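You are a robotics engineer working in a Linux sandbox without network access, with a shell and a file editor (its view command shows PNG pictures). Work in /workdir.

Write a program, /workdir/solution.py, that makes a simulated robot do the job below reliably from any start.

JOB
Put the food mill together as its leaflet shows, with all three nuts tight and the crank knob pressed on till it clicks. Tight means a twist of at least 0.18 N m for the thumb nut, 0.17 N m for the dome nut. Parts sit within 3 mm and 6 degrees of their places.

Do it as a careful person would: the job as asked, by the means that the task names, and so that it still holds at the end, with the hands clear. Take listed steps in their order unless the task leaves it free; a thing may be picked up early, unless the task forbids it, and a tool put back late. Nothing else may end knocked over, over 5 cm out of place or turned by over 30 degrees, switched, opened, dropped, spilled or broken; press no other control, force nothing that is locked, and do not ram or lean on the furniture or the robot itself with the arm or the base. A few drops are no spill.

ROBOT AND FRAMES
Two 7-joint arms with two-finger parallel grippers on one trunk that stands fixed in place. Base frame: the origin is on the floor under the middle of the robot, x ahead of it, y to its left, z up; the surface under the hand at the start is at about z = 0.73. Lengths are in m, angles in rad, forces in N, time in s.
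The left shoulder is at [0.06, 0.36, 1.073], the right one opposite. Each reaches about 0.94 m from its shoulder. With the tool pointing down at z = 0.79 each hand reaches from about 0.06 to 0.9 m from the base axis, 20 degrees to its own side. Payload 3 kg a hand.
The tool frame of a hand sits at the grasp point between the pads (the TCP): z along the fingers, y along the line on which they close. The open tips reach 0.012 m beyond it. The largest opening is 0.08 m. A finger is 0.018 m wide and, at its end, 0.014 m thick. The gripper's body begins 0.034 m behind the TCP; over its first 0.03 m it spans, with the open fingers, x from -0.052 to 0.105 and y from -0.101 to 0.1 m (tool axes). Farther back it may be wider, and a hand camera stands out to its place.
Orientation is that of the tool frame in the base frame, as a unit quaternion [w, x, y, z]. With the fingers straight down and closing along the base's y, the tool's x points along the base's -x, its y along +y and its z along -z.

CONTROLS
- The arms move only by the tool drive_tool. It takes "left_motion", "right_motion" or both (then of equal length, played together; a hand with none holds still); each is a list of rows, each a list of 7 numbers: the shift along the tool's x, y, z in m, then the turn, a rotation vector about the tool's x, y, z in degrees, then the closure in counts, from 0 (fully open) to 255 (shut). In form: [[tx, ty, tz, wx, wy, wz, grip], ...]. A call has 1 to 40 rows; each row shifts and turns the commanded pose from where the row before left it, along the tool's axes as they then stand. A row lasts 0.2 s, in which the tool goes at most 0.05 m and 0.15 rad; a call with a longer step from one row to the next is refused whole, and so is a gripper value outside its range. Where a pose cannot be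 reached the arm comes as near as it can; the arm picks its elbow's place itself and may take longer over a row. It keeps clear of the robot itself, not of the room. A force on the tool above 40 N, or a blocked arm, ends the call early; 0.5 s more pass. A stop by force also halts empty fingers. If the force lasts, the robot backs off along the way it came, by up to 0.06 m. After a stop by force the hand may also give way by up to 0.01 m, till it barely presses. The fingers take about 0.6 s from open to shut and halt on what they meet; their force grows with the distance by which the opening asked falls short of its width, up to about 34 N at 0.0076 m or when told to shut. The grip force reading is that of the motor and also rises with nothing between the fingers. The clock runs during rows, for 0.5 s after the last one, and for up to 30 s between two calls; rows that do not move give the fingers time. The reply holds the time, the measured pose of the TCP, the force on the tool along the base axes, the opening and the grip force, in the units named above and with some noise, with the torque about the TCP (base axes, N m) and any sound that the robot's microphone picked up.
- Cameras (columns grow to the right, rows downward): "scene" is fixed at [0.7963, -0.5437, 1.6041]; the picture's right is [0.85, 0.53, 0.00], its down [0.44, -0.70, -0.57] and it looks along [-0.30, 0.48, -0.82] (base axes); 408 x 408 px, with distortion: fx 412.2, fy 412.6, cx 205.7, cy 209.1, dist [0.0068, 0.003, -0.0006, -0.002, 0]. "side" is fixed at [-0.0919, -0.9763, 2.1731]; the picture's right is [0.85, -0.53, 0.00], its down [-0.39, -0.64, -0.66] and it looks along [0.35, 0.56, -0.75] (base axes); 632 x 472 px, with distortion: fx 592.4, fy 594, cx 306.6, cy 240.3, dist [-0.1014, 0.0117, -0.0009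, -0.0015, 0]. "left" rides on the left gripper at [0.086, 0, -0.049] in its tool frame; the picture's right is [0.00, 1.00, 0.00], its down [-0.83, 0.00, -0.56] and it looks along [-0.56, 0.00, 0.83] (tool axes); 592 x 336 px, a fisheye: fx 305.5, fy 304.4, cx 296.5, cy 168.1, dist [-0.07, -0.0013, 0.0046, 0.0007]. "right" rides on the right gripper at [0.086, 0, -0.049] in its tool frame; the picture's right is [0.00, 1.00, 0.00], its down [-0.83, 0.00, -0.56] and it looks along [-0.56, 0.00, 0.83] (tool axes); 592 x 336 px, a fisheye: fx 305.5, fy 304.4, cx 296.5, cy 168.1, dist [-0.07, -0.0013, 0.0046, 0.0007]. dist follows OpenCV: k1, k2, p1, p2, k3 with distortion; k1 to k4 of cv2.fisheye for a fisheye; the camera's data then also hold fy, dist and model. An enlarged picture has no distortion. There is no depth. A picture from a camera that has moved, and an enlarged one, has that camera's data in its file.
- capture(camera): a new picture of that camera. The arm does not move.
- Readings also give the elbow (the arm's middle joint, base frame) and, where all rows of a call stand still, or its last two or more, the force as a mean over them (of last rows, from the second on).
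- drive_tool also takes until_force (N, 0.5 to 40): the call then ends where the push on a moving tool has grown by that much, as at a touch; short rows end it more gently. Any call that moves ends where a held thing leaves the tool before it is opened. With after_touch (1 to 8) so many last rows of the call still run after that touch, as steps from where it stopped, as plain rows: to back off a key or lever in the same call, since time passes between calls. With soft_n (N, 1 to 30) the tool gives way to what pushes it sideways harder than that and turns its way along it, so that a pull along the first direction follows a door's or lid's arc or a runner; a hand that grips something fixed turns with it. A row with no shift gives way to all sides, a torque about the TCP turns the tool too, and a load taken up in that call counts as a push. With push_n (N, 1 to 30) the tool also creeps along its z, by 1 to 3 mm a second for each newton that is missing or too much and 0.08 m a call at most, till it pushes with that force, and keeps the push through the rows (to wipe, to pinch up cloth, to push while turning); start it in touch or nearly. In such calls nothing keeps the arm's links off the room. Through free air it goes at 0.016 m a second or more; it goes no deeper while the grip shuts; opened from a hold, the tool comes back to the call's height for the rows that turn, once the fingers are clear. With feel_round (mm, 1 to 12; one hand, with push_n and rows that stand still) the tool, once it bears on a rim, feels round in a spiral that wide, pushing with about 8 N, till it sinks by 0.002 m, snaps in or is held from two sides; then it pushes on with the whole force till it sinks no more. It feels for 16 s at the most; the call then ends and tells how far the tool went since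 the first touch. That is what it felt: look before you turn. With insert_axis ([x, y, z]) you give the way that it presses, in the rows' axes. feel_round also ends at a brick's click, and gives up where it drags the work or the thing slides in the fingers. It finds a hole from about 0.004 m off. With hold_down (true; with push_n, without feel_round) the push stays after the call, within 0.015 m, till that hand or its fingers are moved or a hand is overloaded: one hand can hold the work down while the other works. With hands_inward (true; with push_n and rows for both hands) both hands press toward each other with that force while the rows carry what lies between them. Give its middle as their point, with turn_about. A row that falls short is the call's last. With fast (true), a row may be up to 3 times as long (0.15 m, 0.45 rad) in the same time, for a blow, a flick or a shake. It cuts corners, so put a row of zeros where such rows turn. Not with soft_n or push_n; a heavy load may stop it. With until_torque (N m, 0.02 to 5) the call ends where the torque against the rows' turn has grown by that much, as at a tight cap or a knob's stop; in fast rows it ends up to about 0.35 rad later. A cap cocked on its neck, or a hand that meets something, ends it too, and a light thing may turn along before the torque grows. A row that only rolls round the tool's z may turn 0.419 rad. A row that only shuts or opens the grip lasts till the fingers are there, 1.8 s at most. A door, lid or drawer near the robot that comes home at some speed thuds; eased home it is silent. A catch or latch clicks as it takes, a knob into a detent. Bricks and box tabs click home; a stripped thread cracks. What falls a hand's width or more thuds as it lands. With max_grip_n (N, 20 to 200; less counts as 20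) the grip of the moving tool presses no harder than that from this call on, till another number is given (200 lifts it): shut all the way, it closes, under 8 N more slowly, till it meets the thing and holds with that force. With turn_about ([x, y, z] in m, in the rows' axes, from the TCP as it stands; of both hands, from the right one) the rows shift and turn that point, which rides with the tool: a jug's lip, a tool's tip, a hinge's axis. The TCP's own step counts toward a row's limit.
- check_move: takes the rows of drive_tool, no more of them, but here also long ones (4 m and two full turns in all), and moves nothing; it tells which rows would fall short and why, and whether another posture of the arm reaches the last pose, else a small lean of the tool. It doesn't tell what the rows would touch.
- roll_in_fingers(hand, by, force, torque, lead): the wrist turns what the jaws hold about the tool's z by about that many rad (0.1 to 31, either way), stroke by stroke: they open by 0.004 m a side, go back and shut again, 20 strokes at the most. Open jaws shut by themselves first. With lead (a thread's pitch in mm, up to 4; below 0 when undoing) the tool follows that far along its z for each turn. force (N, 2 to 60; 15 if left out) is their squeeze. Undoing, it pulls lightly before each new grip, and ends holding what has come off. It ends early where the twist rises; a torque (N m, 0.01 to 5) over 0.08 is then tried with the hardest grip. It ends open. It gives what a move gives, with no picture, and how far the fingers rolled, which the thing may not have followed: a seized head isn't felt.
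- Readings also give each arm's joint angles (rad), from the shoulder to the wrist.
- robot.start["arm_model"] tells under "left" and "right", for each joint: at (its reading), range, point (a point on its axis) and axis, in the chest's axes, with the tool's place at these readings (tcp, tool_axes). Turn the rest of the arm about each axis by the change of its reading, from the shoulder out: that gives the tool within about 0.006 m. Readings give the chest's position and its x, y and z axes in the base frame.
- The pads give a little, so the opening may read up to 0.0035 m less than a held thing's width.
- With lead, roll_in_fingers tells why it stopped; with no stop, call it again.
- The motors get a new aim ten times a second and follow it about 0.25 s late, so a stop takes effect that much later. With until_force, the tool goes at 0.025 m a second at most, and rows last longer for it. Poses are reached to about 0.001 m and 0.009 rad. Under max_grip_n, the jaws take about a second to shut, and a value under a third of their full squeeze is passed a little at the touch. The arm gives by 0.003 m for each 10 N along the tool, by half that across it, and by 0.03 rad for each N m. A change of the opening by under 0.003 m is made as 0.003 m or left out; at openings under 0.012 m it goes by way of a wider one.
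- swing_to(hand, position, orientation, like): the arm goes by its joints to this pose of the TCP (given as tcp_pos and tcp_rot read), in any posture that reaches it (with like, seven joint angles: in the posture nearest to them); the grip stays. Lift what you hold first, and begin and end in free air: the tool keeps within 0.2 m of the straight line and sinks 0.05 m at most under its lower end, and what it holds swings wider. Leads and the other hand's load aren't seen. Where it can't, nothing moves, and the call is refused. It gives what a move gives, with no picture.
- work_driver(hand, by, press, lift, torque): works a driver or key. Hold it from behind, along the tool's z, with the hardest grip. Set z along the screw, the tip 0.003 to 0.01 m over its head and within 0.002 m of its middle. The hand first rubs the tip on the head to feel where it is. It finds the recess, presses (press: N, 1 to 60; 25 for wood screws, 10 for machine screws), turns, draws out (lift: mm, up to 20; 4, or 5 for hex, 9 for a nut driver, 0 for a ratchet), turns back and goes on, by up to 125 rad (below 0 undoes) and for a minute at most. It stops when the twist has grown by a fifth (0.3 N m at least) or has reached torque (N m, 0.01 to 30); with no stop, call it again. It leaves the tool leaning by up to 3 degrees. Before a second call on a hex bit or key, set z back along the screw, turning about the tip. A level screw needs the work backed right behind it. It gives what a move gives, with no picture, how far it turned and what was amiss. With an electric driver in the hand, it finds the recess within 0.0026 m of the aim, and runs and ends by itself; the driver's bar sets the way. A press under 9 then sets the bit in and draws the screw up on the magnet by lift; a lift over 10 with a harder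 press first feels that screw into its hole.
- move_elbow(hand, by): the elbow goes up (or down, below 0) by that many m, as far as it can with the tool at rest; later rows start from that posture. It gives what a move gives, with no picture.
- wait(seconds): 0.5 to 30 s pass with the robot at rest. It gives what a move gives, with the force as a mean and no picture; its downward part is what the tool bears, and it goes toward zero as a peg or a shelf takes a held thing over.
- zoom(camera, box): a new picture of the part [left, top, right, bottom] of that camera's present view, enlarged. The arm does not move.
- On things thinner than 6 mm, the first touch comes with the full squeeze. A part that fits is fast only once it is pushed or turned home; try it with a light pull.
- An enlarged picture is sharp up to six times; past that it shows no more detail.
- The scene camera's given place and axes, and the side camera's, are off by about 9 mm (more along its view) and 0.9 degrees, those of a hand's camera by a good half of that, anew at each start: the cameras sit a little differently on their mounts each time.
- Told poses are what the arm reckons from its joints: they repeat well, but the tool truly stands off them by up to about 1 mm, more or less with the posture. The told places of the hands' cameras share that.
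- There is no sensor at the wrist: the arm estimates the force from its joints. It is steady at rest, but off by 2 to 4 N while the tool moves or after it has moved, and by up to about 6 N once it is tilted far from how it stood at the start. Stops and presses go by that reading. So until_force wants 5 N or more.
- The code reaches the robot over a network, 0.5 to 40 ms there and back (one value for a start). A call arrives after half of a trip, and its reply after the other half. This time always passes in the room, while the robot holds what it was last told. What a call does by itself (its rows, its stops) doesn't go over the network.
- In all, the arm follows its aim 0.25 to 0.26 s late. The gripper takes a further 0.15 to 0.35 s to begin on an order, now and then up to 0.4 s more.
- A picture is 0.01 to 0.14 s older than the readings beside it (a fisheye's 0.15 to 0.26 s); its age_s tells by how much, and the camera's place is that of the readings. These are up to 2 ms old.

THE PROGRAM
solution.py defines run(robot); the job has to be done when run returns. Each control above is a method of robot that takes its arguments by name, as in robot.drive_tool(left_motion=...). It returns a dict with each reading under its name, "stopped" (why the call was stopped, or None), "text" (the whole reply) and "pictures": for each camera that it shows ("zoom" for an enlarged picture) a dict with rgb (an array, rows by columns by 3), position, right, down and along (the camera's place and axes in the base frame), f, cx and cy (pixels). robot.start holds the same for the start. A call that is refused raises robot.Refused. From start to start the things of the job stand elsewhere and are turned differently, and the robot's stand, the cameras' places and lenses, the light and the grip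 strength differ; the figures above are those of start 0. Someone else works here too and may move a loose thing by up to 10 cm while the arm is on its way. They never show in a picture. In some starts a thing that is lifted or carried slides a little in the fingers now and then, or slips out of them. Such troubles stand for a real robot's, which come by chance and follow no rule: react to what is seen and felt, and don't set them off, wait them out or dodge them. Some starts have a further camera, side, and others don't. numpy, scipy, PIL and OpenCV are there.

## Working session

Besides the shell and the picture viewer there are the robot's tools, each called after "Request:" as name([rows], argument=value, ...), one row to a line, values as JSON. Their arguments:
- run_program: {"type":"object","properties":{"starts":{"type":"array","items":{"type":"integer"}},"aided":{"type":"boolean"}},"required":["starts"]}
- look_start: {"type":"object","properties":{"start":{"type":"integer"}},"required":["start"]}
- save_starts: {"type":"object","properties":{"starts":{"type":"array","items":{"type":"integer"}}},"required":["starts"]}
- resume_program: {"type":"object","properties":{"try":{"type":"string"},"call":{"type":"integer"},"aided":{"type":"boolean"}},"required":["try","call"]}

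Start 0 reads:
time_s: 0.0
left_tcp_pos: [0.5127, 0.1391, 1.1194]
left_tcp_rot: [0.0, 0.0, 1.0, 0.0]
left_force: [0.0, 0.0, 0.0]
left_ft_torque: [0.0, 0.0, 0.0]
left_opening: 0.08
left_grip_force: 0.1
left_joint angles: [0.361, -0.166, 0.087, 2.131, 0.016, 1.175, 0.442]
left_elbow: [0.085, 0.343, 1.398]
right_tcp_pos: [0.5202, -0.2112, 1.1226]
right_tcp_rot: [0.0, 0.0, 1.0, 0.0]
right_force: [0.0, 0.0, 0.0]
right_ft_torque: [0.0, 0.0, 0.0]
right_opening: 0.08
right_grip_force: 0.0
right_joint angles: [0.178, -0.229, 0.126, 2.189, 0.03, 1.18, 0.288]
right_elbow: [0.066, -0.3481, 1.3991]
chest position: [0.0, -0.0001, 1.073]
chest axes: [[1.0, 0.0, 0.0], [0.0, 1.0, 0.0], [0.0, 0.0, 1.0]]
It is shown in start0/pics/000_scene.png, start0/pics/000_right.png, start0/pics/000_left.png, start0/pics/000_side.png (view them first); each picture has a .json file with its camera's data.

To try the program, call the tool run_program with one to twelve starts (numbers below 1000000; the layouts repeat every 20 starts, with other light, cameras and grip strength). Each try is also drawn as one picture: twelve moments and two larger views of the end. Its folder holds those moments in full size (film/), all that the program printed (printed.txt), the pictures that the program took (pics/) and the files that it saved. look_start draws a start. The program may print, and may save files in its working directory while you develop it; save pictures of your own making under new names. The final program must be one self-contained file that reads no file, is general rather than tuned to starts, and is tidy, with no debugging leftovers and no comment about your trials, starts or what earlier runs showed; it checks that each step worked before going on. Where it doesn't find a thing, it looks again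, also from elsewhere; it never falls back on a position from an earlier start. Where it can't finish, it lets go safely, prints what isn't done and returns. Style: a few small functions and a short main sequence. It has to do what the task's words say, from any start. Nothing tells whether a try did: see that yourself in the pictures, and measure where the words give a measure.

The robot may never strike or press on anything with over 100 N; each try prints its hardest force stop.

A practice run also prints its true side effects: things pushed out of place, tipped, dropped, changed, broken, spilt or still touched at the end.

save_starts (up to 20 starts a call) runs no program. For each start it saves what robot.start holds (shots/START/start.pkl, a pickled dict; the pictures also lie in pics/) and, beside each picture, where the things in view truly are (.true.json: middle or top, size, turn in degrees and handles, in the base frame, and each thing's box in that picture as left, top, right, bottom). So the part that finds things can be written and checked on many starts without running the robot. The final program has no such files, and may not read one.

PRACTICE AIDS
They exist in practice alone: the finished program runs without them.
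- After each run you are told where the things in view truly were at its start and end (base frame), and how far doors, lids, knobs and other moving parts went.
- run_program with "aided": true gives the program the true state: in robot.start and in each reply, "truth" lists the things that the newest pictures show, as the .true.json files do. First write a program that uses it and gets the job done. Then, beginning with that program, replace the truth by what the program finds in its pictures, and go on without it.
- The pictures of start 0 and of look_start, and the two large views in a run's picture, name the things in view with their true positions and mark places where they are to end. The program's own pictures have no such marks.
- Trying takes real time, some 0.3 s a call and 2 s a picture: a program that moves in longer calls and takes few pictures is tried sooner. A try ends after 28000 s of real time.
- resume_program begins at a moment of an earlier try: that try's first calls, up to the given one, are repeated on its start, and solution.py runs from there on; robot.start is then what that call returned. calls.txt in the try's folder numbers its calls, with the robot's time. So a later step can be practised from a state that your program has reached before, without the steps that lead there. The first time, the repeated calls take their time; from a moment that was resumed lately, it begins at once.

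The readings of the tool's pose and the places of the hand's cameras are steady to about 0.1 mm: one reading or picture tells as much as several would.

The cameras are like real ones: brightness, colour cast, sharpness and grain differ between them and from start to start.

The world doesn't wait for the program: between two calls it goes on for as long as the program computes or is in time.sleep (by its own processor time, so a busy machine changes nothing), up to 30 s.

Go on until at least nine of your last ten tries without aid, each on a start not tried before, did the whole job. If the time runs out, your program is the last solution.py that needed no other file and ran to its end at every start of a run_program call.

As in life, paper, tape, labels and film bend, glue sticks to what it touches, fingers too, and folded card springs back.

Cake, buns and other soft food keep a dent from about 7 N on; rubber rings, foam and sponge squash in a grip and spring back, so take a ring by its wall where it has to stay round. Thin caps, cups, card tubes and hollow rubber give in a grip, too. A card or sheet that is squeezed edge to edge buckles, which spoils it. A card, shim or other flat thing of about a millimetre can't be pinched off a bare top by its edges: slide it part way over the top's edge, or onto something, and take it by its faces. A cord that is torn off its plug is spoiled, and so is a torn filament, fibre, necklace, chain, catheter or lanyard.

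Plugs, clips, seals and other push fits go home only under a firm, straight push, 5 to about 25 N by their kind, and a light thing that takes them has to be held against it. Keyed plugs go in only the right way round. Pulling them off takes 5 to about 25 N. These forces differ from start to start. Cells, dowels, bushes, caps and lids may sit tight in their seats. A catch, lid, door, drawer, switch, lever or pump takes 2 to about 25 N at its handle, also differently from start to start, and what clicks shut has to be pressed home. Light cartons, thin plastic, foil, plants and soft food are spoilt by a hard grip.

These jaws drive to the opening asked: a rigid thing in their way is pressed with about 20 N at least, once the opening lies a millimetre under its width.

```bash
cd /workdir; ls -laR . | head -50; cat start0/pics/*.json; nproc; free -g
```

```text
.:
total 16
drwxr-xr-x  4 agent agent 4096 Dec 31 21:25 .
drwxr-xr-x 22 root  root  4096 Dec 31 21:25 ..
drwxr-xr-x  2 agent agent 4096 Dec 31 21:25 pics
drwxr-xr-x  3 agent agent 4096 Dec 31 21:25 start0

./pics:
total 8
drwxr-xr-x 2 agent agent 4096 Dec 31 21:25 .
drwxr-xr-x 4 agent agent 4096 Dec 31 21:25 ..

./start0:
total 12
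drwxr-xr-x 3 agent agent 4096 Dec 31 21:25 .
drwxr-xr-x 4 agent agent 4096 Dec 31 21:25 ..
drwxr-xr-x 2 agent agent 4096 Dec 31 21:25 pics

./start0/pics:
total 1352
drwxr-xr-x 2 agent agent   4096 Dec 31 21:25 .
drwxr-xr-x 3 agent agent   4096 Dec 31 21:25 ..
-rw-r--r-- 1 agent agent    267 Jan  1  1970 000_left.json
-rw-r--r-- 1 agent agent 305605 Jan  1  1970 000_left.png
-rw-r--r-- 1 agent agent    267 Jan  1  1970 000_right.json
-rw-r--r-- 1 agent agent 315877 Jan  1  1970 000_right.png
-rw-r--r-- 1 agent agent    275 Jan  1  1970 000_scene.json
-rw-r--r-- 1 agent agent 304722 Jan  1  1970 000_scene.png
-rw-r--r-- 1 agent agent    279 Jan  1  1970 000_side.json
-rw-r--r-- 1 agent agent 422079 Jan  1  1970 000_side.png
{"position": [0.4276, 0.1391, 1.1691], "right": [0.0002, 1.0, 0.0002], "down": [0.8267, -0.0003, 0.5626], "along": [0.5626, 0.0, -0.8267], "f": 305.5, "cx": 296.5, "cy": 168.1, "fy": 304.4, "dist": [-0.07, -0.0013, 0.0046, 0.0007], "model": "fisheye", "age_s": 0.174}{"position": [0.435, -0.2112, 1.1715], "right": [0.0003, 1.0, -0.0], "down": [0.8264, -0.0003, 0.563], "along": [0.563, -0.0001, -0.8264], "f": 305.5, "cx": 296.5, "cy": 168.1, "fy": 304.4, "dist": [-0.07, -0.0013, 0.0046, 0.0007], "model": "fisheye", "age_s": 0.245}{"position": [0.7963, -0.5437, 1.6041], "right": [0.8478, 0.5303, 0.0], "down": [0.4353, -0.6959, -0.5711], "along": [-0.3029, 0.4842, -0.8209], "f": 412.2, "cx": 205.7, "cy": 209.1, "fy": 412.6, "dist": [0.0068, 0.003, -0.0006, -0.002, 0], "model": "radial", "age_s": 0.078}{"position": [-0.0919, -0.9763, 2.1731], "right": [0.8498, -0.527, 0.0], "down": [-0.3939, -0.6352, -0.6643], "along": [0.3501, 0.5645, -0.7475], "f": 592.4, "cx": 306.6, "cy": 240.3, "fy": 594.0, "dist": [-0.1014, 0.0117, -0.0009, -0.0015, 0], "model": "radial",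 "age_s": 0.089}2
               total        used        free      shared  buff/cache   available
Mem:               3           0           3           0           0           3
Swap:              0           0           0
```

View /workdir/start0/pics/000_scene.png

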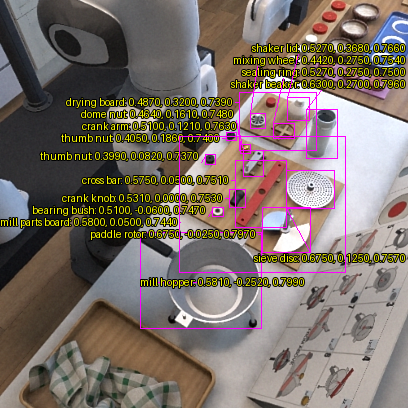

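View /workdir/start0/pics/000_right.png

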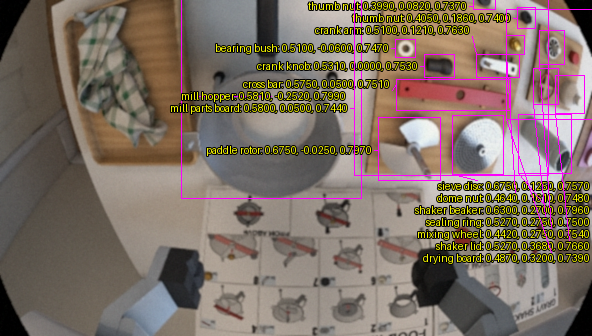

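View /workdir/start0/pics/000_left.png

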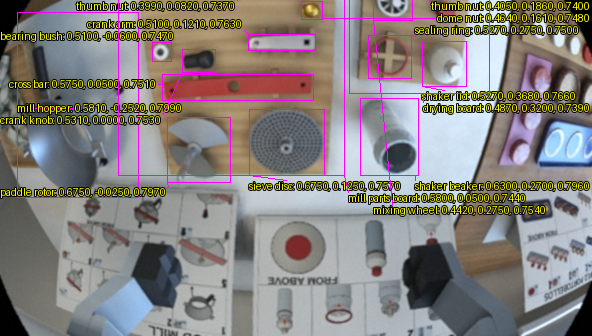

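View /workdir/start0/pics/000_side.png

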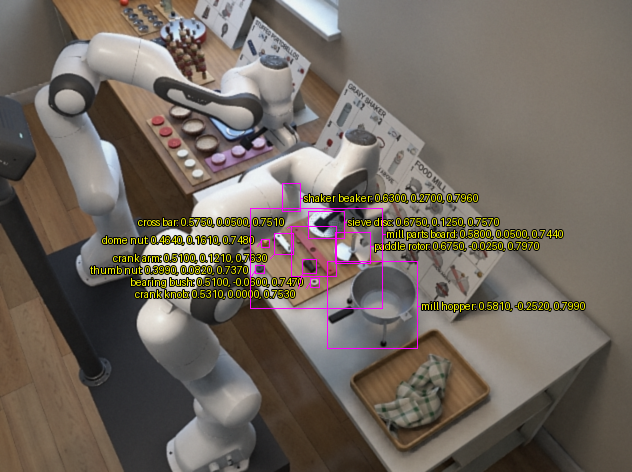

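Request:
save_starts(starts=[0,1,2,3,4,5,6,7,8,9,10,11,12,13,14,15,16,17,18,19])

```text
shots/0: start.pkl, pics/000_scene.true.json, pics/000_right.true.json, pics/000_left.true.json, pics/000_side.true.json
shots/1: start.pkl, pics/000_scene.true.json, pics/000_right.true.json, pics/000_left.true.json, pics/000_side.true.json
shots/2: start.pkl, pics/000_scene.true.json, pics/000_right.true.json, pics/000_left.true.json, pics/000_side.true.json
shots/3: start.pkl, pics/000_scene.true.json, pics/000_right.true.json, pics/000_left.true.json, pics/000_side.true.json
shots/4: start.pkl, pics/000_scene.true.json, pics/000_right.true.json, pics/000_left.true.json, pics/000_side.true.json
shots/5: start.pkl, pics/000_scene.true.json, pics/000_right.true.json, pics/000_left.true.json, pics/000_side.true.json
shots/6: start.pkl, pics/000_scene.true.json, pics/000_right.true.json, pics/000_left.true.json, pics/000_side.true.json
shots/7: start.pkl, pics/000_scene.true.json, pics/000_right.true.json, pics/000_left.true.json, pics/000_side.true.json
shots/8: start.pkl, pics/000_scene.true.json, pics/000_right.true.json, pics/000_left.true.json, pics/000_side.true.json
shots/9: start.pkl, pics/000_scene.true.json, pics/000_right.true.json, pics/000_left.true.json, pics/000_side.true.json
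shots/10: start.pkl, pics/000_scene.true.json, pics/000_right.true.json, pics/000_left.true.json, pics/000_side.true.json
shots/11: start.pkl, pics/000_scene.true.json, pics/000_right.true.json, pics/000_left.true.json, pics/000_side.true.json
shots/12: start.pkl, pics/000_scene.true.json, pics/000_right.true.json, pics/000_left.true.json, pics/000_side.true.json
shots/13: start.pkl, pics/000_scene.true.json, pics/000_right.true.json, pics/000_left.true.json, pics/000_side.true.json
shots/14: start.pkl, pics/000_scene.true.json, pics/000_right.true.json, pics/000_left.true.json, pics/000_side.true.json
shots/15: start.pkl, pics/000_scene.true.json, pics/000_right.true.json, pics/000_left.true.json, pics/000_side.true.json
shots/16: start.pkl, pics/000_scene.true.json, pics/000_right.true.json, pics/000_left.true.json, pics/000_side.true.json
shots/17: start.pkl, pics/000_scene.true.json, pics/000_right.true.json, pics/000_left.true.json, pics/000_side.true.json
shots/18: start.pkl, pics/000_scene.true.json, pics/000_right.true.json, pics/000_left.true.json, pics/000_side.true.json
shots/19: start.pkl, pics/000_scene.true.json, pics/000_right.true.json, pics/000_left.true.json, pics/000_side.true.json
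```

```bash
cd /workdir; ls shots/0 shots/0/pics; cat shots/0/pics/000_scene.true.json; echo; python3 -c "
import pickle
s=pickle.load(open('shots/0/start.pkl','rb'))
for k,v in s.items():
    if k=='pictures':
        for c,p in v.items(): print(c,{a:(b if a!='rgb' else b.shape) for a,b in p.items()})
    else: print(k,':',v)
"; python3 -V; pip list 2>/dev/null
```

```text
shots/0:
pics
start.pkl

shots/0/pics:
000_left.json
000_left.png
000_left.true.json
000_right.json
000_right.png
000_right.true.json
000_scene.json
000_scene.png
000_scene.true.json
000_side.json
000_side.png
000_side.true.json
{"time_s": 0.0, "things": [{"name": "mill hopper", "centre": [0.581, -0.252, 0.799], "size": [0.226, 0.289, 0.139], "yaw": -91.0, "tilt": 0, "foot_top_z": [0.73, 0.869], "box": [140, 232, 261, 328]}, {"name": "sieve disc", "centre": [0.675, 0.125, 0.757], "size": [0.12, 0.12, 0.019], "yaw": 90.0, "tilt": 0, "foot_top_z": [0.748, 0.767], "box": [286, 170, 334, 208]}, {"name": "paddle rotor", "centre": [0.675, -0.025, 0.797], "size": [0.112, 0.112, 0.105], "yaw": -90.0, "tilt": 0, "foot_top_z": [0.744, 0.849], "box": [262, 207, 310, 252]}, {"name": "cross bar", "centre": [0.575, 0.05, 0.751], "size": [0.226, 0.028, 0.006], "yaw": -90.0, "tilt": 0, "foot_top_z": [0.748, 0.754], "box": [235, 160, 286, 227]}, {"name": "bearing bush", "centre": [0.51, -0.06, 0.747], "size": [0.025, 0.024, 0.015], "yaw": 90.0, "tilt": 0, "foot_top_z": [0.74, 0.755], "box": [212, 207, 223, 216]}, {"name": "crank arm", "centre": [0.51, 0.121, 0.763], "size": [0.088, 0.021, 0.03], "yaw": -90.0, "tilt": 0, "foot_top_z": [0.748, 0.778], "box": [243, 150, 263, 176]}, {"name": "thumb nut", "centre": [0.405, 0.186, 0.74], "size": [0.026, 0.025, 0.015], "yaw": 80.0, "tilt": 24, "foot_top_z": [0.727, 0.752],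 "box": [226, 132, 236, 140]}, {"name": "thumb nut", "centre": [0.399, 0.082, 0.737], "size": [0.026, 0.025, 0.015], "yaw": -122.0, "tilt": 0, "foot_top_z": [0.73, 0.745], "box": [205, 154, 215, 164]}, {"name": "dome nut", "centre": [0.464, 0.161, 0.748], "size": [0.025, 0.024, 0.017], "yaw": -122.0, "tilt": 0, "foot_top_z": [0.74, 0.757], "box": [240, 144, 250, 153]}, {"name": "crank knob", "centre": [0.531, 0.0, 0.753], "size": [0.028, 0.028, 0.042], "yaw": -87.0, "tilt": 84, "foot_top_z": [0.737, 0.769], "box": [229, 189, 245, 207]}, {"name": "shaker beaker", "centre": [0.63, 0.27, 0.796], "size": [0.06, 0.06, 0.132], "yaw": -90.0, "tilt": 0, "foot_top_z": [0.73, 0.862], "box": [306, 109, 337, 158]}, {"name": "sealing ring", "centre": [0.527, 0.275, 0.75], "size": [0.06, 0.06, 0.004], "yaw": 90.0, "tilt": 0, "foot_top_z": [0.748, 0.752], "box": [273, 123, 294, 138]}, {"name": "mill parts board", "centre": [0.58, 0.05, 0.744], "size": [0.29, 0.33, 0.029], "yaw": -90.0, "tilt": 0, "foot_top_z": [0.73, 0.759], "box": [179, 136, 345, 272]}, {"name": "mixing wheel", "centre": [0.442, 0.275, 0.754], "size": [0.046, 0.044, 0.028], "yaw": 90.0, "tilt": 0, "foot_top_z": [0.74, 0.768], "box": [250, 113, 265, 128]}, {"name": "shaker lid", "centre": [0.527, 0.368, 0.766], "size": [0.06, 0.06, 0.053], "yaw": 90.0, "tilt": 0, "foot_top_z": [0.74, 0.793], "box": [287, 97, 309, 120]}, {"name": "drying board", "centre": [0.487, 0.32, 0.739], "size": [0.175, 0.165, 0.018], "yaw": -90.0, "tilt": 0, "foot_top_z": [0.73, 0.748], "box": [239, 92, 316, 150]}]}
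stopped : None
text : time_s: 0.0
left_tcp_pos: [0.5127, 0.1391, 1.1194]
left_tcp_rot: [0.0, 0.0, 1.0, 0.0]
left_force: [0.0, 0.0, 0.0]
left_ft_torque: [0.0, 0.0, 0.0]
left_opening: 0.08
left_grip_force: 0.1
left_joint angles: [0.361, -0.166, 0.087, 2.131, 0.016, 1.175, 0.442]
left_elbow: [0.085, 0.343, 1.398]
right_tcp_pos: [0.5202, -0.2112, 1.1226]
right_tcp_rot: [0.0, 0.0, 1.0, 0.0]
right_force: [0.0, 0.0, 0.0]
right_ft_torque: [0.0, 0.0, 0.0]
right_opening: 0.08
right_grip_force: 0.0
right_joint angles: [0.178, -0.229, 0.126, 2.189, 0.03, 1.18, 0.288]
right_elbow: [0.066, -0.3481, 1.3991]
chest position: [0.0, -0.0001, 1.073]
chest axes: [[1.0, 0.0, 0.0], [0.0, 1.0, 0.0], [0.0, 0.0, 1.0]]
time_s : 0.0
left_tcp_pos : [0.5127, 0.1391, 1.1194]
left_tcp_rot : [0.0, 0.0, 1.0, 0.0]
left_force : [0.0, 0.0, 0.0]
left_ft_torque : [0.0, 0.0, 0.0]
left_opening : 0.08
left_grip_force : 0.1
left_joint angles : [0.361, -0.166, 0.087, 2.131, 0.016, 1.175, 0.442]
left_elbow : [0.085, 0.343, 1.398]
right_tcp_pos : [0.5202, -0.2112, 1.1226]
right_tcp_rot : [0.0, 0.0, 1.0, 0.0]
right_force : [0.0, 0.0, 0.0]
right_ft_torque : [0.0, 0.0, 0.0]
right_opening : 0.08
right_grip_force : 0.0
right_joint angles : [0.178, -0.229, 0.126, 2.189, 0.03, 1.18, 0.288]
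right_elbow : [0.066, -0.3481, 1.3991]
chest position : [0.0, -0.0001, 1.073]
chest axes : [[1.0, 0.0, 0.0], [0.0, 1.0, 0.0], [0.0, 0.0, 1.0]]
scene {'position': array([ 0.7963, -0.5437,  1.6041]), 'right': array([0.8478, 0.5303, 0.    ]), 'down': array([ 0.4353, -0.6959, -0.5711]), 'along': array([-0.3029,  0.4842, -0.8209]), 'f': 412.2, 'cx': 205.7, 'cy': 209.1, 'fy': 412.6, 'dist': array([ 0.0068,  0.003 , -0.0006, -0.002 ,  0.    ]), 'model': 'radial', 'age_s': 0.078, 'rgb': (408, 408, 3)}
right {'position': array([ 0.435 , -0.2112,  1.1715]), 'right': array([ 3.e-04,  1.e+00, -0.e+00]), 'down': array([ 8.264e-01, -3.000e-04,  5.630e-01]), 'along': array([ 5.630e-01, -1.000e-04, -8.264e-01]), 'f': 305.5, 'cx': 296.5, 'cy': 168.1, 'fy': 304.4, 'dist': array([-0.07  , -0.0013,  0.0046,  0.0007]), 'model': 'fisheye', 'age_s': 0.245, 'rgb': (336, 592, 3)}
left {'position': array([0.4276, 0.1391, 1.1691]), 'right': array([2.e-04, 1.e+00, 2.e-04]), 'down': array([ 8.267e-01, -3.000e-04,  5.626e-01]), 'along': array([ 0.5626,  0.    , -0.8267]), 'f': 305.5, 'cx': 296.5, 'cy': 168.1, 'fy': 304.4, 'dist': array([-0.07  , -0.0013,  0.0046,  0.0007]), 'model': 'fisheye', 'age_s': 0.174, 'rgb': (336, 592, 3)}
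side {'position': array([-0.0919, -0.9763,  2.1731]), 'right': array([ 0.8498, -0.527 ,  0.    ]), 'down': array([-0.3939, -0.6352, -0.6643]), 'along': array([ 0.3501,  0.5645, -0.7475]), 'f': 592.4, 'cx': 306.6, 'cy': 240.3, 'fy': 594.0, 'dist': array([-0.1014,  0.0117, -0.0009, -0.0015,  0.    ]), 'model': 'radial', 'age_s': 0.089, 'rgb': (472, 632, 3)}
arm_model : {'left': {'at': [0.36093, -0.16511, 0.08796, 2.13087, 0.01553, 1.17548, 0.44209], 'range': [[-2.86234, 2.86234], [-1.72788, 1.72788], [-2.86234, 2.86234], [0.10472, 3.03687], [-2.86234, 2.86234], [-0.57596, 3.12414], [-3.64774, 2.07694]], 'point': [[0.06, 0.36, 0.0], [0.06, 0.36, 0.0], [0.0114, 0.3783, 0.3117], [0.0847, 0.3429, 0.3252], [0.4332, 0.1767, 0.2534], [0.4332, 0.1767, 0.2534], [0.5127, 0.1391, 0.1463]], 'axis': [[0.0, 0.0, -1.0], [0.3532, 0.9355, 0.0], [0.1538, -0.0581, -0.9864], [0.433, 0.9013, 0.0144], [-0.8342, 0.3945, 0.3853], [0.4276, 0.904, 0.0001], [0.0001, -0.0002, 1.0]], 'slides': [False, False, False, False, False, False, False], 'tcp': [0.5127, 0.1391, 0.0463], 'tool_axes': [[-1.0, -0.0002, 0.0001], [-0.0002, 1.0, 0.0002], [-0.0001, 0.0002, -1.0]]}, 'right': {'at': [0.1775, -0.22934, 0.12531, 2.18899, 0.03054, 1.18002, 0.28798], 'range': [[-2.86234, 2.86234], [-1.72788, 1.72788], [-2.86234, 2.86234], [0.10472, 3.03687], [-2.86234, 2.86234], [-0.57596, 3.12414], [-3.64774, 2.07694]], 'point': [[0.06, -0.36, 0.0], [0.06, -0.36, 0.0], [-0.0107, -0.3727, 0.3077], [0.0659, -0.3485, 0.3263], [0.4358, -0.2363, 0.2564], [0.4358, -0.2363, 0.2564], [0.5202, -0.2113, 0.1495]], 'axis': [[0.0, 0.0, 1.0], [-0.1766, 0.9843, 0.0], [-0.2238, -0.0402, 0.9738], [-0.2951, 0.9551, -0.0284], [0.8867, 0.2626, -0.3806], [-0.2841, 0.9588, -0.0002], [0.0004, -0.0001, -1.0]], 'slides': [False, False, False, False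, False, False, False], 'tcp': [0.5202, -0.2113, 0.0495], 'tool_axes': [[-1.0, -0.0001, -0.0004], [-0.0001, 1.0, -0.0001], [0.0004, -0.0001, -1.0]]}}
Python 3.13.15
```

```bash
cd /workdir; python3 -c "
import json,glob,collections
D=collections.defaultdict(list)
for s in range(20):
    seen={}
    for c in ['scene','left','right','side']:
        for t in json.load(open(f'shots/{s}/pics/000_{c}.true.json'))['things']:
            seen[(t['name'],tuple(t['centre']))]=t
    for t in seen.values(): D[t['name']].append((s,t))
for n,l in D.items():
    if len(l)<5 or n in ('sealing ring','mixing wheel','shaker lid'): print(n,[s for s,t in l]); continue
    print(n)
    for s,t in l: print('  ',s,t['centre'],t['size'],t['yaw'],t['tilt'],t['foot_top_z'])
"; python3 -c "
import numpy,scipy,cv2,PIL
print(numpy.__version__,scipy.__version__,cv2.__version__,PIL.__version__)
import importlib
for m in ['matplotlib','sklearn','skimage','torch','mujoco','numba']:
    print(m, importlib.util.find_spec(m) is not None)
"
```

```text
mill hopper
   0 [0.581, -0.252, 0.799] [0.226, 0.289, 0.139] -91.0 0 [0.73, 0.869]
   1 [0.499, -0.14, 0.799] [0.226, 0.289, 0.139] -90.0 0 [0.73, 0.869]
   2 [0.561, -0.188, 0.799] [0.226, 0.289, 0.139] -89.0 0 [0.73, 0.869]
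   3 [0.482, -0.29, 0.799] [0.226, 0.289, 0.139] -92.0 0 [0.73, 0.869]
   4 [0.614, -0.242, 0.799] [0.226, 0.289, 0.139] -90.0 0 [0.73, 0.869]
   5 [0.666, -0.131, 0.799] [0.226, 0.289, 0.139] -89.0 0 [0.73, 0.869]
   6 [0.502, -0.14, 0.799] [0.226, 0.289, 0.139] -90.0 0 [0.73, 0.869]
   7 [0.468, -0.178, 0.799] [0.226, 0.289, 0.139] -90.0 0 [0.73, 0.869]
   8 [0.575, -0.243, 0.799] [0.226, 0.289, 0.139] -90.0 0 [0.73, 0.869]
   9 [0.609, -0.174, 0.799] [0.226, 0.289, 0.139] -83.0 0 [0.73, 0.869]
   10 [0.477, -0.231, 0.799] [0.226, 0.289, 0.139] -90.0 0 [0.73, 0.869]
   11 [0.467, -0.148, 0.799] [0.226, 0.289, 0.139] -92.0 0 [0.73, 0.869]
   12 [0.543, -0.302, 0.799] [0.226, 0.289, 0.139] -89.0 0 [0.73, 0.869]
   13 [0.527, -0.188, 0.799] [0.226, 0.289, 0.139] 97.0 0 [0.73, 0.869]
   14 [0.507, -0.196, 0.799] [0.226, 0.289, 0.139] -87.0 0 [0.73, 0.869]
   15 [0.57, -0.194, 0.799] [0.226, 0.289, 0.139] -86.0 0 [0.73, 0.869]
   16 [0.617, -0.28, 0.799] [0.226, 0.289, 0.139] -91.0 0 [0.73, 0.869]
   17 [0.444, -0.246, 0.799] [0.226, 0.289, 0.139] 95.0 0 [0.73, 0.869]
   18 [0.471, -0.195, 0.799] [0.226, 0.289, 0.139] -90.0 0 [0.73, 0.869]
   19 [0.65, -0.077, 0.799] [0.226, 0.289, 0.139] -91.0 0 [0.73, 0.869]
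sieve disc
   0 [0.675, 0.125, 0.757] [0.12, 0.12, 0.019] 90.0 0 [0.748, 0.767]
   1 [0.575, 0.225, 0.757] [0.12, 0.12, 0.019] 90.0 0 [0.748, 0.767]
   2 [0.675, 0.175, 0.757] [0.12, 0.12, 0.019] 90.0 0 [0.748, 0.767]
   3 [0.575, 0.075, 0.757] [0.12, 0.12, 0.019] 90.0 0 [0.748, 0.767]
   4 [0.723, 0.126, 0.757] [0.12, 0.12, 0.019] 90.0 0 [0.748, 0.767]
   5 [0.725, 0.225, 0.757] [0.12, 0.12, 0.019] 90.0 0 [0.748, 0.767]
   6 [0.575, 0.225, 0.757] [0.12, 0.12, 0.019] 90.0 0 [0.748, 0.767]
   7 [0.575, 0.175, 0.757] [0.12, 0.12, 0.019] 90.0 0 [0.748, 0.767]
   8 [0.656, 0.141, 0.757] [0.12, 0.12, 0.019] 96.0 0 [0.748, 0.767]
   9 [0.719, 0.2, 0.757] [0.12, 0.12, 0.019] 91.0 0 [0.748, 0.767]
   10 [0.575, 0.125, 0.757] [0.12, 0.12, 0.019] 90.0 0 [0.748, 0.767]
   11 [0.525, 0.225, 0.757] [0.12, 0.12, 0.019] 90.0 0 [0.748, 0.767]
   12 [0.625, 0.075, 0.757] [0.12, 0.12, 0.019] 90.0 0 [0.748, 0.767]
   13 [0.675, 0.175, 0.757] [0.12, 0.12, 0.019] 90.0 0 [0.748, 0.767]
   14 [0.575, 0.175, 0.757] [0.12, 0.12, 0.019] 90.0 0 [0.748, 0.767]
   15 [0.675, 0.175, 0.757] [0.12, 0.12, 0.019] 90.0 0 [0.748, 0.767]
   16 [0.675, 0.075, 0.757] [0.12, 0.12, 0.019] 90.0 0 [0.748, 0.767]
   17 [0.525, 0.125, 0.757] [0.12, 0.12, 0.019] 90.0 0 [0.748, 0.767]
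   18 [0.575, 0.175, 0.757] [0.12, 0.12, 0.019] 90.0 0 [0.748, 0.767]
   19 [0.725, 0.275, 0.757] [0.12, 0.12, 0.019] 90.0 0 [0.748, 0.767]
paddle rotor
   0 [0.675, -0.025, 0.797] [0.112, 0.112, 0.105] -90.0 0 [0.744, 0.849]
   1 [0.575, 0.075, 0.797] [0.112, 0.112, 0.105] -90.0 0 [0.744, 0.849]
   2 [0.675, 0.025, 0.797] [0.112, 0.112, 0.105] -90.0 0 [0.744, 0.849]
   3 [0.575, -0.075, 0.797] [0.112, 0.112, 0.105] -90.0 0 [0.744, 0.849]
   4 [0.723, -0.024, 0.797] [0.112, 0.112, 0.105] -90.0 0 [0.744, 0.849]
   5 [0.725, 0.075, 0.797] [0.112, 0.112, 0.105] -90.0 0 [0.744, 0.849]
   6 [0.575, 0.075, 0.797] [0.112, 0.112, 0.105] -90.0 0 [0.744, 0.849]
   7 [0.575, 0.025, 0.797] [0.112, 0.112, 0.105] -90.0 0 [0.744, 0.849]
   8 [0.67, -0.009, 0.797] [0.112, 0.112, 0.105] -84.0 0 [0.744, 0.849]
   9 [0.722, 0.051, 0.797] [0.112, 0.112, 0.105] -89.0 0 [0.744, 0.849]
   10 [0.561, 0.002, 0.791] [0.112, 0.112, 0.105] -170.0 20 [0.721, 0.862]
   11 [0.525, 0.075, 0.797] [0.112, 0.112, 0.105] -90.0 0 [0.744, 0.849]
   12 [0.625, -0.075, 0.797] [0.112, 0.112, 0.105] -90.0 0 [0.744, 0.849]
   13 [0.675, 0.025, 0.797] [0.112, 0.112, 0.105] -90.0 0 [0.744, 0.849]
   14 [0.575, 0.025, 0.797] [0.112, 0.112, 0.105] -90.0 0 [0.744, 0.849]
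   15 [0.675, 0.025, 0.797] [0.112, 0.112, 0.105] -90.0 0 [0.744, 0.849]
   16 [0.675, -0.075, 0.797] [0.112, 0.112, 0.105] -90.0 0 [0.744, 0.849]
   17 [0.525, -0.025, 0.797] [0.112, 0.112, 0.105] -90.0 0 [0.744, 0.849]
   18 [0.575, 0.025, 0.797] [0.112, 0.112, 0.105] -90.0 0 [0.744, 0.849]
   19 [0.725, 0.125, 0.797] [0.112, 0.112, 0.105] -90.0 0 [0.744, 0.849]
cross bar
   0 [0.575, 0.05, 0.751] [0.226, 0.028, 0.006] -90.0 0 [0.748, 0.754]
   1 [0.475, 0.15, 0.751] [0.226, 0.028, 0.006] -90.0 0 [0.748, 0.754]
   2 [0.575, 0.1, 0.751] [0.226, 0.028, 0.006] -90.0 0 [0.748, 0.754]
   3 [0.475, 0.0, 0.751] [0.226, 0.028, 0.006] -90.0 0 [0.748, 0.754]
   4 [0.623, 0.051, 0.751] [0.226, 0.028, 0.006] -90.0 0 [0.748, 0.754]
   5 [0.625, 0.15, 0.751] [0.226, 0.028, 0.006] -90.0 0 [0.748, 0.754]
   6 [0.475, 0.15, 0.751] [0.226, 0.028, 0.006] -90.0 0 [0.748, 0.754]
   7 [0.475, 0.1, 0.751] [0.226, 0.028, 0.006] -90.0 0 [0.748, 0.754]
   8 [0.564, 0.056, 0.751] [0.226, 0.028, 0.006] -84.0 0 [0.748, 0.754]
   9 [0.621, 0.124, 0.751] [0.226, 0.028, 0.006] -89.0 0 [0.748, 0.754]
   10 [0.475, 0.05, 0.751] [0.226, 0.028, 0.006] -90.0 0 [0.748, 0.754]
   11 [0.425, 0.15, 0.751] [0.226, 0.028, 0.006] -90.0 0 [0.748, 0.754]
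   12 [0.525, 0.0, 0.751] [0.226, 0.028, 0.006] -90.0 0 [0.748, 0.754]
   13 [0.575, 0.1, 0.751] [0.226, 0.028, 0.006] -90.0 0 [0.748, 0.754]
   14 [0.475, 0.1, 0.751] [0.226, 0.028, 0.006] -90.0 0 [0.748, 0.754]
   15 [0.575, 0.1, 0.751] [0.226, 0.028, 0.006] -90.0 0 [0.748, 0.754]
   16 [0.575, 0.0, 0.751] [0.226, 0.028, 0.006] -90.0 0 [0.748, 0.754]
   17 [0.425, 0.05, 0.751] [0.226, 0.028, 0.006] -90.0 0 [0.748, 0.754]
   18 [0.475, 0.1, 0.751] [0.226, 0.028, 0.006] -90.0 0 [0.748, 0.754]
   19 [0.625, 0.2, 0.751] [0.226, 0.028, 0.006] -90.0 0 [0.748, 0.754]
bearing bush
   0 [0.51, -0.06, 0.747] [0.025, 0.024, 0.015] 90.0 0 [0.74, 0.755]
   1 [0.43, -0.03, 0.737] [0.025, 0.024, 0.015] -73.0 180 [0.73, 0.745]
   2 [0.517, -0.025, 0.747] [0.025, 0.024, 0.015] -149.0 0 [0.74, 0.755]
   3 [0.429, -0.143, 0.747] [0.025, 0.024, 0.015] -86.0 0 [0.74, 0.755]
   4 [0.558, -0.059, 0.747] [0.025, 0.024, 0.015] 90.0 0 [0.74, 0.755]
   5 [0.56, 0.04, 0.747] [0.025, 0.024, 0.015] 90.0 0 [0.74, 0.755]
   6 [0.41, 0.04, 0.747] [0.025, 0.024, 0.015] 90.0 0 [0.74, 0.755]
   7 [0.41, -0.01, 0.747] [0.025, 0.024, 0.015] 90.0 0 [0.74, 0.755]
   8 [0.51, -0.06, 0.747] [0.025, 0.024, 0.015] 96.0 0 [0.74, 0.755]
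   9 [0.558, 0.012, 0.747] [0.025, 0.024, 0.015] 91.0 0 [0.74, 0.755]
   10 [0.421, -0.087, 0.747] [0.025, 0.024, 0.015] 101.0 0 [0.74, 0.755]
   11 [0.364, -0.004, 0.741] [0.025, 0.024, 0.015] 121.0 55 [0.724, 0.758]
   12 [0.464, -0.139, 0.747] [0.025, 0.024, 0.015] -49.0 0 [0.74, 0.755]
   13 [0.528, -0.001, 0.747] [0.025, 0.024, 0.015] -24.0 0 [0.74, 0.755]
   14 [0.488, -0.043, 0.747] [0.025, 0.024, 0.015] -167.0 0 [0.74, 0.755]
   15 [0.51, -0.01, 0.747] [0.025, 0.024, 0.015] 90.0 0 [0.74, 0.755]
   16 [0.511, -0.097, 0.747] [0.025, 0.024, 0.015] 50.0 0 [0.74, 0.755]
   17 [0.358, -0.093, 0.747] [0.025, 0.024, 0.015] -10.0 0 [0.74, 0.755]
   18 [0.456, -0.041, 0.747] [0.025, 0.024, 0.015] 98.0 0 [0.74, 0.755]
   19 [0.56, 0.09, 0.747] [0.025, 0.024, 0.015] 90.0 0 [0.74, 0.755]
crank arm
   0 [0.51, 0.121, 0.763] [0.088, 0.021, 0.03] -90.0 0 [0.748, 0.778]
   1 [0.422, 0.252, 0.763] [0.088, 0.021, 0.03] 73.0 0 [0.748, 0.778]
   2 [0.507, 0.194, 0.763] [0.088, 0.021, 0.03] -70.0 0 [0.748, 0.778]
   3 [0.4, 0.132, 0.759] [0.088, 0.021, 0.03] -52.0 15 [0.734, 0.784]
   4 [0.585, 0.217, 0.755] [0.088, 0.021, 0.03] 40.0 0 [0.74, 0.77]
   5 [0.56, 0.221, 0.763] [0.088, 0.021, 0.03] -90.0 0 [0.748, 0.778]
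   6 [0.426, 0.313, 0.745] [0.088, 0.021, 0.03] 178.0 0 [0.73, 0.76]
   7 [0.408, 0.24, 0.757] [0.088, 0.021, 0.03] -54.0 15 [0.732, 0.782]
   8 [0.5, 0.147, 0.763] [0.088, 0.021, 0.03] 122.0 0 [0.748, 0.778]
   9 [0.58, 0.293, 0.745] [0.088, 0.021, 0.03] 7.0 0 [0.73, 0.76]
   10 [0.389, 0.071, 0.758] [0.088, 0.021, 0.03] 133.0 30 [0.739, 0.777]
   11 [0.336, 0.153, 0.755] [0.088, 0.021, 0.03] -6.0 0 [0.74, 0.77]
   12 [0.465, 0.149, 0.759] [0.088, 0.021, 0.03] 115.0 8 [0.739, 0.779]
   13 [0.436, 0.112, 0.755] [0.088, 0.021, 0.03] -36.0 0 [0.74, 0.77]
   14 [0.402, 0.221, 0.762] [0.088, 0.021, 0.03] 149.0 16 [0.739, 0.785]
   15 [0.401, 0.072, 0.745] [0.088, 0.021, 0.03] -94.0 0 [0.73, 0.76]
   16 [0.507, 0.142, 0.76] [0.088, 0.021, 0.03] -111.0 7 [0.74, 0.78]
   17 [0.313, 0.193, 0.755] [0.088, 0.021, 0.03] 6.0 0 [0.74, 0.77]
   18 [0.437, 0.263, 0.745] [0.088, 0.021, 0.03] 179.0 0 [0.73, 0.76]
   19 [0.534, 0.295, 0.759] [0.088, 0.021, 0.03] 8.0 18 [0.74, 0.779]
thumb nut
   0 [0.405, 0.186, 0.74] [0.026, 0.025, 0.015] 80.0 24 [0.727, 0.752]
   0 [0.399, 0.082, 0.737] [0.026, 0.025, 0.015] -122.0 0 [0.73, 0.745]
   1 [0.324, 0.304, 0.74] [0.026, 0.025, 0.015] 180.0 25 [0.728, 0.752]
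   1 [0.291, 0.155, 0.737] [0.026, 0.025, 0.015] 10.0 0 [0.73, 0.745]
   2 [0.405, 0.22, 0.74] [0.026, 0.025, 0.015] -83.0 25 [0.727, 0.752]
   2 [0.426, 0.112, 0.747] [0.026, 0.025, 0.015] -106.0 0 [0.74, 0.755]
   3 [0.402, 0.002, 0.747] [0.026, 0.025, 0.015] -2.0 0 [0.74, 0.755]
   3 [0.301, 0.119, 0.737] [0.026, 0.025, 0.015] -15.0 0 [0.73, 0.745]
   4 [0.443, 0.183, 0.737] [0.026, 0.025, 0.015] 133.0 0 [0.73, 0.745]
   4 [0.486, 0.103, 0.747] [0.026, 0.025, 0.015] -98.0 0 [0.74, 0.755]
   5 [0.492, 0.294, 0.747] [0.026, 0.025, 0.015] 99.0 0 [0.74, 0.755]
   5 [0.503, 0.031, 0.747] [0.026, 0.025, 0.015] 2.0 0 [0.74, 0.755]
   6 [0.343, 0.286, 0.747] [0.026, 0.025, 0.015] -109.0 0 [0.74, 0.755]
   6 [0.301, 0.202, 0.742] [0.026, 0.025, 0.015] 87.0 90 [0.726, 0.759]
   7 [0.339, 0.214, 0.747] [0.026, 0.025, 0.015] 80.0 0 [0.74, 0.755]
   7 [0.367, 0.139, 0.747] [0.026, 0.025, 0.015] 81.0 0 [0.74, 0.755]
   8 [0.395, -0.033, 0.742] [0.026, 0.025, 0.015] -88.0 90 [0.726, 0.759]
   8 [0.412, 0.093, 0.747] [0.026, 0.025, 0.015] 15.0 0 [0.74, 0.755]
   9 [0.508, 0.038, 0.747] [0.026, 0.025, 0.015] 30.0 0 [0.74, 0.755]
   9 [0.453, 0.051, 0.74] [0.026, 0.025, 0.015] 21.0 24 [0.726, 0.753]
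   10 [0.294, 0.172, 0.737] [0.026, 0.025, 0.015] -133.0 0 [0.73, 0.745]
   10 [0.433, 0.204, 0.742] [0.026, 0.025, 0.015] 1.0 50 [0.727, 0.756]
   11 [0.284, 0.31, 0.742] [0.026, 0.025, 0.015] 7.0 90 [0.73, 0.755]
   11 [0.295, 0.208, 0.747] [0.026, 0.025, 0.015] -79.0 0 [0.74, 0.755]
   12 [0.354, 0.037, 0.74] [0.026, 0.025, 0.015] -44.0 22 [0.726, 0.753]
   12 [0.467, 0.066, 0.747] [0.026, 0.025, 0.015] 154.0 0 [0.74, 0.755]
   13 [0.457, 0.018, 0.747] [0.026, 0.025, 0.015] -129.0 0 [0.74, 0.755]
   13 [0.395, -0.019, 0.737] [0.026, 0.025, 0.015] -121.0 0 [0.73, 0.745]
   14 [0.319, 0.233, 0.747] [0.026, 0.025, 0.015] 122.0 0 [0.74, 0.755]
   14 [0.319, -0.015, 0.747] [0.026, 0.025, 0.015] -114.0 0 [0.74, 0.755]
   15 [0.457, 0.273, 0.743] [0.026, 0.025, 0.015] 147.0 149 [0.727, 0.758]
   15 [0.512, 0.164, 0.747] [0.026, 0.025, 0.015] -143.0 0 [0.74, 0.755]
   16 [0.426, 0.019, 0.747] [0.026, 0.025, 0.015] -165.0 0 [0.74, 0.755]
   16 [0.394, -0.063, 0.737] [0.026, 0.025, 0.015] 76.0 0 [0.73, 0.745]
   17 [0.307, -0.051, 0.747] [0.026, 0.025, 0.015] -166.0 0 [0.74, 0.755]
   17 [0.455, 0.211, 0.737] [0.026, 0.025, 0.015] 89.0 0 [0.73, 0.745]
   18 [0.351, 0.047, 0.747] [0.026, 0.025, 0.015] -152.0 0 [0.74, 0.755]
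   18 [0.35, 0.254, 0.742] [0.026, 0.025, 0.015] -176.0 49 [0.727, 0.756]
   19 [0.45, 0.116, 0.737] [0.026, 0.025, 0.015] 57.0 0 [0.73, 0.745]
   19 [0.51, 0.122, 0.747] [0.026, 0.025, 0.015] 17.0 0 [0.74, 0.755]
dome nut
   0 [0.464, 0.161, 0.748] [0.025, 0.024, 0.017] -122.0 0 [0.74, 0.757]
   1 [0.362, 0.123, 0.748] [0.025, 0.024, 0.017] 157.0 0 [0.74, 0.757]
   2 [0.434, 0.012, 0.748] [0.025, 0.024, 0.017] 4.0 0 [0.74, 0.757]
   3 [0.304, -0.046, 0.744] [0.025, 0.024, 0.017] 170.0 30 [0.729, 0.758]
   4 [0.472, 0.008, 0.748] [0.025, 0.024, 0.017] 110.0 0 [0.74, 0.757]
   5 [0.446, 0.21, 0.738] [0.025, 0.024, 0.017] -105.0 0 [0.73, 0.747]
   6 [0.282, 0.078, 0.738] [0.025, 0.024, 0.017] 79.0 180 [0.73, 0.747]
   7 [0.318, 0.001, 0.748] [0.025, 0.024, 0.017] -152.0 0 [0.74, 0.757]
   8 [0.431, 0.179, 0.748] [0.025, 0.024, 0.017] -67.0 0 [0.74, 0.757]
   9 [0.549, 0.12, 0.748] [0.025, 0.024, 0.017] -170.0 0 [0.74, 0.757]
   10 [0.28, 0.086, 0.738] [0.025, 0.024, 0.017] 26.0 180 [0.73, 0.747]
   11 [0.252, 0.135, 0.743] [0.025, 0.024, 0.017] -93.0 27 [0.73, 0.756]
   12 [0.409, 0.047, 0.748] [0.025, 0.024, 0.017] 38.0 0 [0.74, 0.757]
   13 [0.409, 0.254, 0.743] [0.025, 0.024, 0.017] -142.0 31 [0.73, 0.757]
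   14 [0.293, 0.051, 0.738] [0.025, 0.024, 0.017] -133.0 0 [0.73, 0.747]
   15 [0.429, -0.012, 0.748] [0.025, 0.024, 0.017] 161.0 0 [0.74, 0.757]
   16 [0.394, 0.116, 0.738] [0.025, 0.024, 0.017] -53.0 0 [0.73, 0.747]
   17 [0.255, 0.116, 0.744] [0.025, 0.024, 0.017] -95.0 32 [0.73, 0.758]
   18 [0.302, 0.055, 0.738] [0.025, 0.024, 0.017] -163.0 0 [0.73, 0.747]
   19 [0.626, 0.354, 0.744] [0.025, 0.024, 0.017] -145.0 44 [0.727, 0.762]
crank knob
   0 [0.531, 0.0, 0.753] [0.028, 0.028, 0.042] -87.0 84 [0.737, 0.769]
   1 [0.41, 0.105, 0.761] [0.028, 0.028, 0.042] 90.0 0 [0.74, 0.782]
   2 [0.51, 0.055, 0.761] [0.028, 0.028, 0.042] 90.0 0 [0.74, 0.782]
   3 [0.41, -0.045, 0.761] [0.028, 0.028, 0.042] 90.0 0 [0.74, 0.782]
   4 [0.558, 0.006, 0.761] [0.028, 0.028, 0.042] 90.0 0 [0.74, 0.782]
   5 [0.56, 0.105, 0.761] [0.028, 0.028, 0.042] 90.0 0 [0.74, 0.782]
   6 [0.41, 0.105, 0.761] [0.028, 0.028, 0.042] 90.0 0 [0.74, 0.782]
   7 [0.41, 0.055, 0.761] [0.028, 0.028, 0.042] 90.0 0 [0.74, 0.782]
   8 [0.503, 0.005, 0.761] [0.028, 0.028, 0.042] 96.0 0 [0.74, 0.782]
   9 [0.558, 0.067, 0.753] [0.028, 0.028, 0.042] 42.0 84 [0.737, 0.769]
   10 [0.427, -0.017, 0.753] [0.028, 0.028, 0.042] -55.0 84 [0.735, 0.771]
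   11 [0.36, 0.105, 0.761] [0.028, 0.028, 0.042] 90.0 0 [0.74, 0.782]
   12 [0.472, -0.079, 0.753] [0.028, 0.028, 0.042] 108.0 84 [0.737, 0.769]
   13 [0.51, 0.055, 0.761] [0.028, 0.028, 0.042] 90.0 0 [0.74, 0.782]
   14 [0.426, 0.04, 0.753] [0.028, 0.028, 0.042] 67.0 84 [0.737, 0.769]
   15 [0.529, 0.06, 0.753] [0.028, 0.028, 0.042] 161.0 84 [0.737, 0.769]
   16 [0.51, -0.045, 0.761] [0.028, 0.028, 0.042] 90.0 0 [0.74, 0.782]
   17 [0.362, -0.025, 0.753] [0.028, 0.028, 0.042] -1.0 83 [0.733, 0.773]
   18 [0.41, 0.055, 0.761] [0.028, 0.028, 0.042] 90.0 0 [0.74, 0.782]
   19 [0.56, 0.155, 0.761] [0.028, 0.028, 0.042] 90.0 0 [0.74, 0.782]
shaker beaker
   0 [0.63, 0.27, 0.796] [0.06, 0.06, 0.132] -90.0 0 [0.73, 0.862]
   1 [0.53, 0.37, 0.796] [0.06, 0.06, 0.132] -90.0 0 [0.73, 0.862]
   2 [0.63, 0.32, 0.796] [0.06, 0.06, 0.132] -90.0 0 [0.73, 0.862]
   3 [0.53, 0.22, 0.796] [0.06, 0.06, 0.132] -90.0 0 [0.73, 0.862]
   4 [0.68, 0.27, 0.796] [0.06, 0.06, 0.132] -90.0 0 [0.73, 0.862]
   5 [0.68, 0.37, 0.796] [0.06, 0.06, 0.132] -90.0 0 [0.73, 0.862]
   6 [0.53, 0.37, 0.796] [0.06, 0.06, 0.132] -90.0 0 [0.73, 0.862]
   7 [0.53, 0.32, 0.796] [0.06, 0.06, 0.132] -90.0 0 [0.73, 0.862]
   8 [0.63, 0.27, 0.796] [0.06, 0.06, 0.132] -90.0 0 [0.73, 0.862]
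   9 [0.68, 0.32, 0.796] [0.06, 0.06, 0.132] -90.0 0 [0.73, 0.862]
   10 [0.53, 0.27, 0.796] [0.06, 0.06, 0.132] -90.0 0 [0.73, 0.862]
   11 [0.48, 0.37, 0.796] [0.06, 0.06, 0.132] -90.0 0 [0.73, 0.862]
   12 [0.58, 0.22, 0.796] [0.06, 0.06, 0.132] -90.0 0 [0.73, 0.862]
   13 [0.63, 0.32, 0.796] [0.06, 0.06, 0.132] -90.0 0 [0.73, 0.862]
   14 [0.53, 0.32, 0.796] [0.06, 0.06, 0.132] -90.0 0 [0.73, 0.862]
   15 [0.63, 0.32, 0.796] [0.06, 0.06, 0.132] -90.0 0 [0.73, 0.862]
   16 [0.63, 0.22, 0.796] [0.06, 0.06, 0.132] -90.0 0 [0.73, 0.862]
   17 [0.48, 0.27, 0.796] [0.06, 0.06, 0.132] -90.0 0 [0.73, 0.862]
   18 [0.53, 0.32, 0.796] [0.06, 0.06, 0.132] -90.0 0 [0.73, 0.862]
   19 [0.68, 0.42, 0.796] [0.06, 0.06, 0.132] -90.0 0 [0.73, 0.862]
sealing ring [0, 1, 2, 3, 4, 5, 6, 7, 8, 9, 10, 11, 12, 13, 14, 15, 16, 17, 18, 19]
mill parts board
   0 [0.58, 0.05, 0.744] [0.29, 0.33, 0.029] -90.0 0 [0.73, 0.759]
   1 [0.48, 0.15, 0.744] [0.29, 0.33, 0.029] -90.0 0 [0.73, 0.759]
   2 [0.58, 0.1, 0.744] [0.29, 0.33, 0.029] -90.0 0 [0.73, 0.759]
   3 [0.48, 0.0, 0.744] [0.29, 0.33, 0.029] -90.0 0 [0.73, 0.759]
   4 [0.628, 0.051, 0.744] [0.29, 0.33, 0.029] -90.0 0 [0.73, 0.759]
   6 [0.48, 0.15, 0.744] [0.29, 0.33, 0.029] -90.0 0 [0.73, 0.759]
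   7 [0.48, 0.1, 0.744] [0.29, 0.33, 0.029] -90.0 0 [0.73, 0.759]
   8 [0.569, 0.057, 0.744] [0.29, 0.33, 0.029] -84.0 0 [0.73, 0.759]
   9 [0.626, 0.124, 0.744] [0.29, 0.33, 0.029] -89.0 0 [0.73, 0.759]
   10 [0.48, 0.05, 0.744] [0.29, 0.33, 0.029] -90.0 0 [0.73, 0.759]
   11 [0.43, 0.15, 0.744] [0.29, 0.33, 0.029] -90.0 0 [0.73, 0.759]
   12 [0.53, 0.0, 0.744] [0.29, 0.33, 0.029] -90.0 0 [0.73, 0.759]
   13 [0.58, 0.1, 0.744] [0.29, 0.33, 0.029] -90.0 0 [0.73, 0.759]
   15 [0.58, 0.1, 0.744] [0.29, 0.33, 0.029] -90.0 0 [0.73, 0.759]
   16 [0.58, 0.0, 0.744] [0.29, 0.33, 0.029] -90.0 0 [0.73, 0.759]
   17 [0.43, 0.05, 0.744] [0.29, 0.33, 0.029] -90.0 0 [0.73, 0.759]
   18 [0.48, 0.1, 0.744] [0.29, 0.33, 0.029] -90.0 0 [0.73, 0.759]
   19 [0.63, 0.2, 0.744] [0.29, 0.33, 0.029] -90.0 0 [0.73, 0.759]
mixing wheel [0, 1, 2, 3, 4, 5, 7, 8, 9, 15, 16, 17, 19]
shaker lid [0, 1, 2, 5, 6, 7, 8, 9, 10, 11, 12, 15, 16, 18, 19]
drying board
   0 [0.487, 0.32, 0.739] [0.175, 0.165, 0.018] -90.0 0 [0.73, 0.748]
   2 [0.487, 0.37, 0.739] [0.175, 0.165, 0.018] -90.0 0 [0.73, 0.748]
   5 [0.537, 0.42, 0.739] [0.175, 0.165, 0.018] -90.0 0 [0.73, 0.748]
   7 [0.387, 0.37, 0.739] [0.175, 0.165, 0.018] -90.0 0 [0.73, 0.748]
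   8 [0.487, 0.32, 0.739] [0.175, 0.165, 0.018] -90.0 0 [0.73, 0.748]
   9 [0.528, 0.392, 0.739] [0.175, 0.165, 0.018] -89.0 0 [0.73, 0.748]
   12 [0.437, 0.27, 0.739] [0.175, 0.165, 0.018] -90.0 0 [0.73, 0.748]
   15 [0.487, 0.37, 0.739] [0.175, 0.165, 0.018] -90.0 0 [0.73, 0.748]
   16 [0.487, 0.27, 0.739] [0.175, 0.165, 0.018] -90.0 0 [0.73, 0.748]
   17 [0.337, 0.32, 0.739] [0.175, 0.165, 0.018] -90.0 0 [0.73, 0.748]
   19 [0.537, 0.47, 0.739] [0.175, 0.165, 0.018] -90.0 0 [0.73, 0.748]
food mill leaflet
   1 [0.835, -0.213, 0.863] [0.42, 0.193, 0.265] -103.0 0 [0.73, 0.995]
   6 [0.793, -0.154, 0.863] [0.42, 0.193, 0.265] -91.0 0 [0.73, 0.995]
   10 [0.777, -0.271, 0.863] [0.42, 0.193, 0.265] -95.0 0 [0.73, 0.995]
   11 [0.777, -0.077, 0.863] [0.42, 0.193, 0.265] -88.0 0 [0.73, 0.995]
   13 [0.92, -0.205, 0.863] [0.42, 0.193, 0.265] -107.0 0 [0.73, 0.995]
   14 [0.865, -0.221, 0.863] [0.42, 0.193, 0.265] -81.0 0 [0.73, 0.995]
   17 [0.765, -0.22, 0.863] [0.42, 0.193, 0.265] -93.0 0 [0.73, 0.995]
tea towel
2.3.5 1.16.1 4.12.0 12.3.0
matplotlib False
sklearn False
skimage False
torch False
mujoco True
numba FalseTraceback (most recent call last):
  File "<string>", line 13, in <module>
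    for s,t in l: print('  ',s,t['centre'],t['size'],t['yaw'],t['tilt'],t['foot_top_z'])
                                           ~^^^^^^^^
KeyError: 'size'
```

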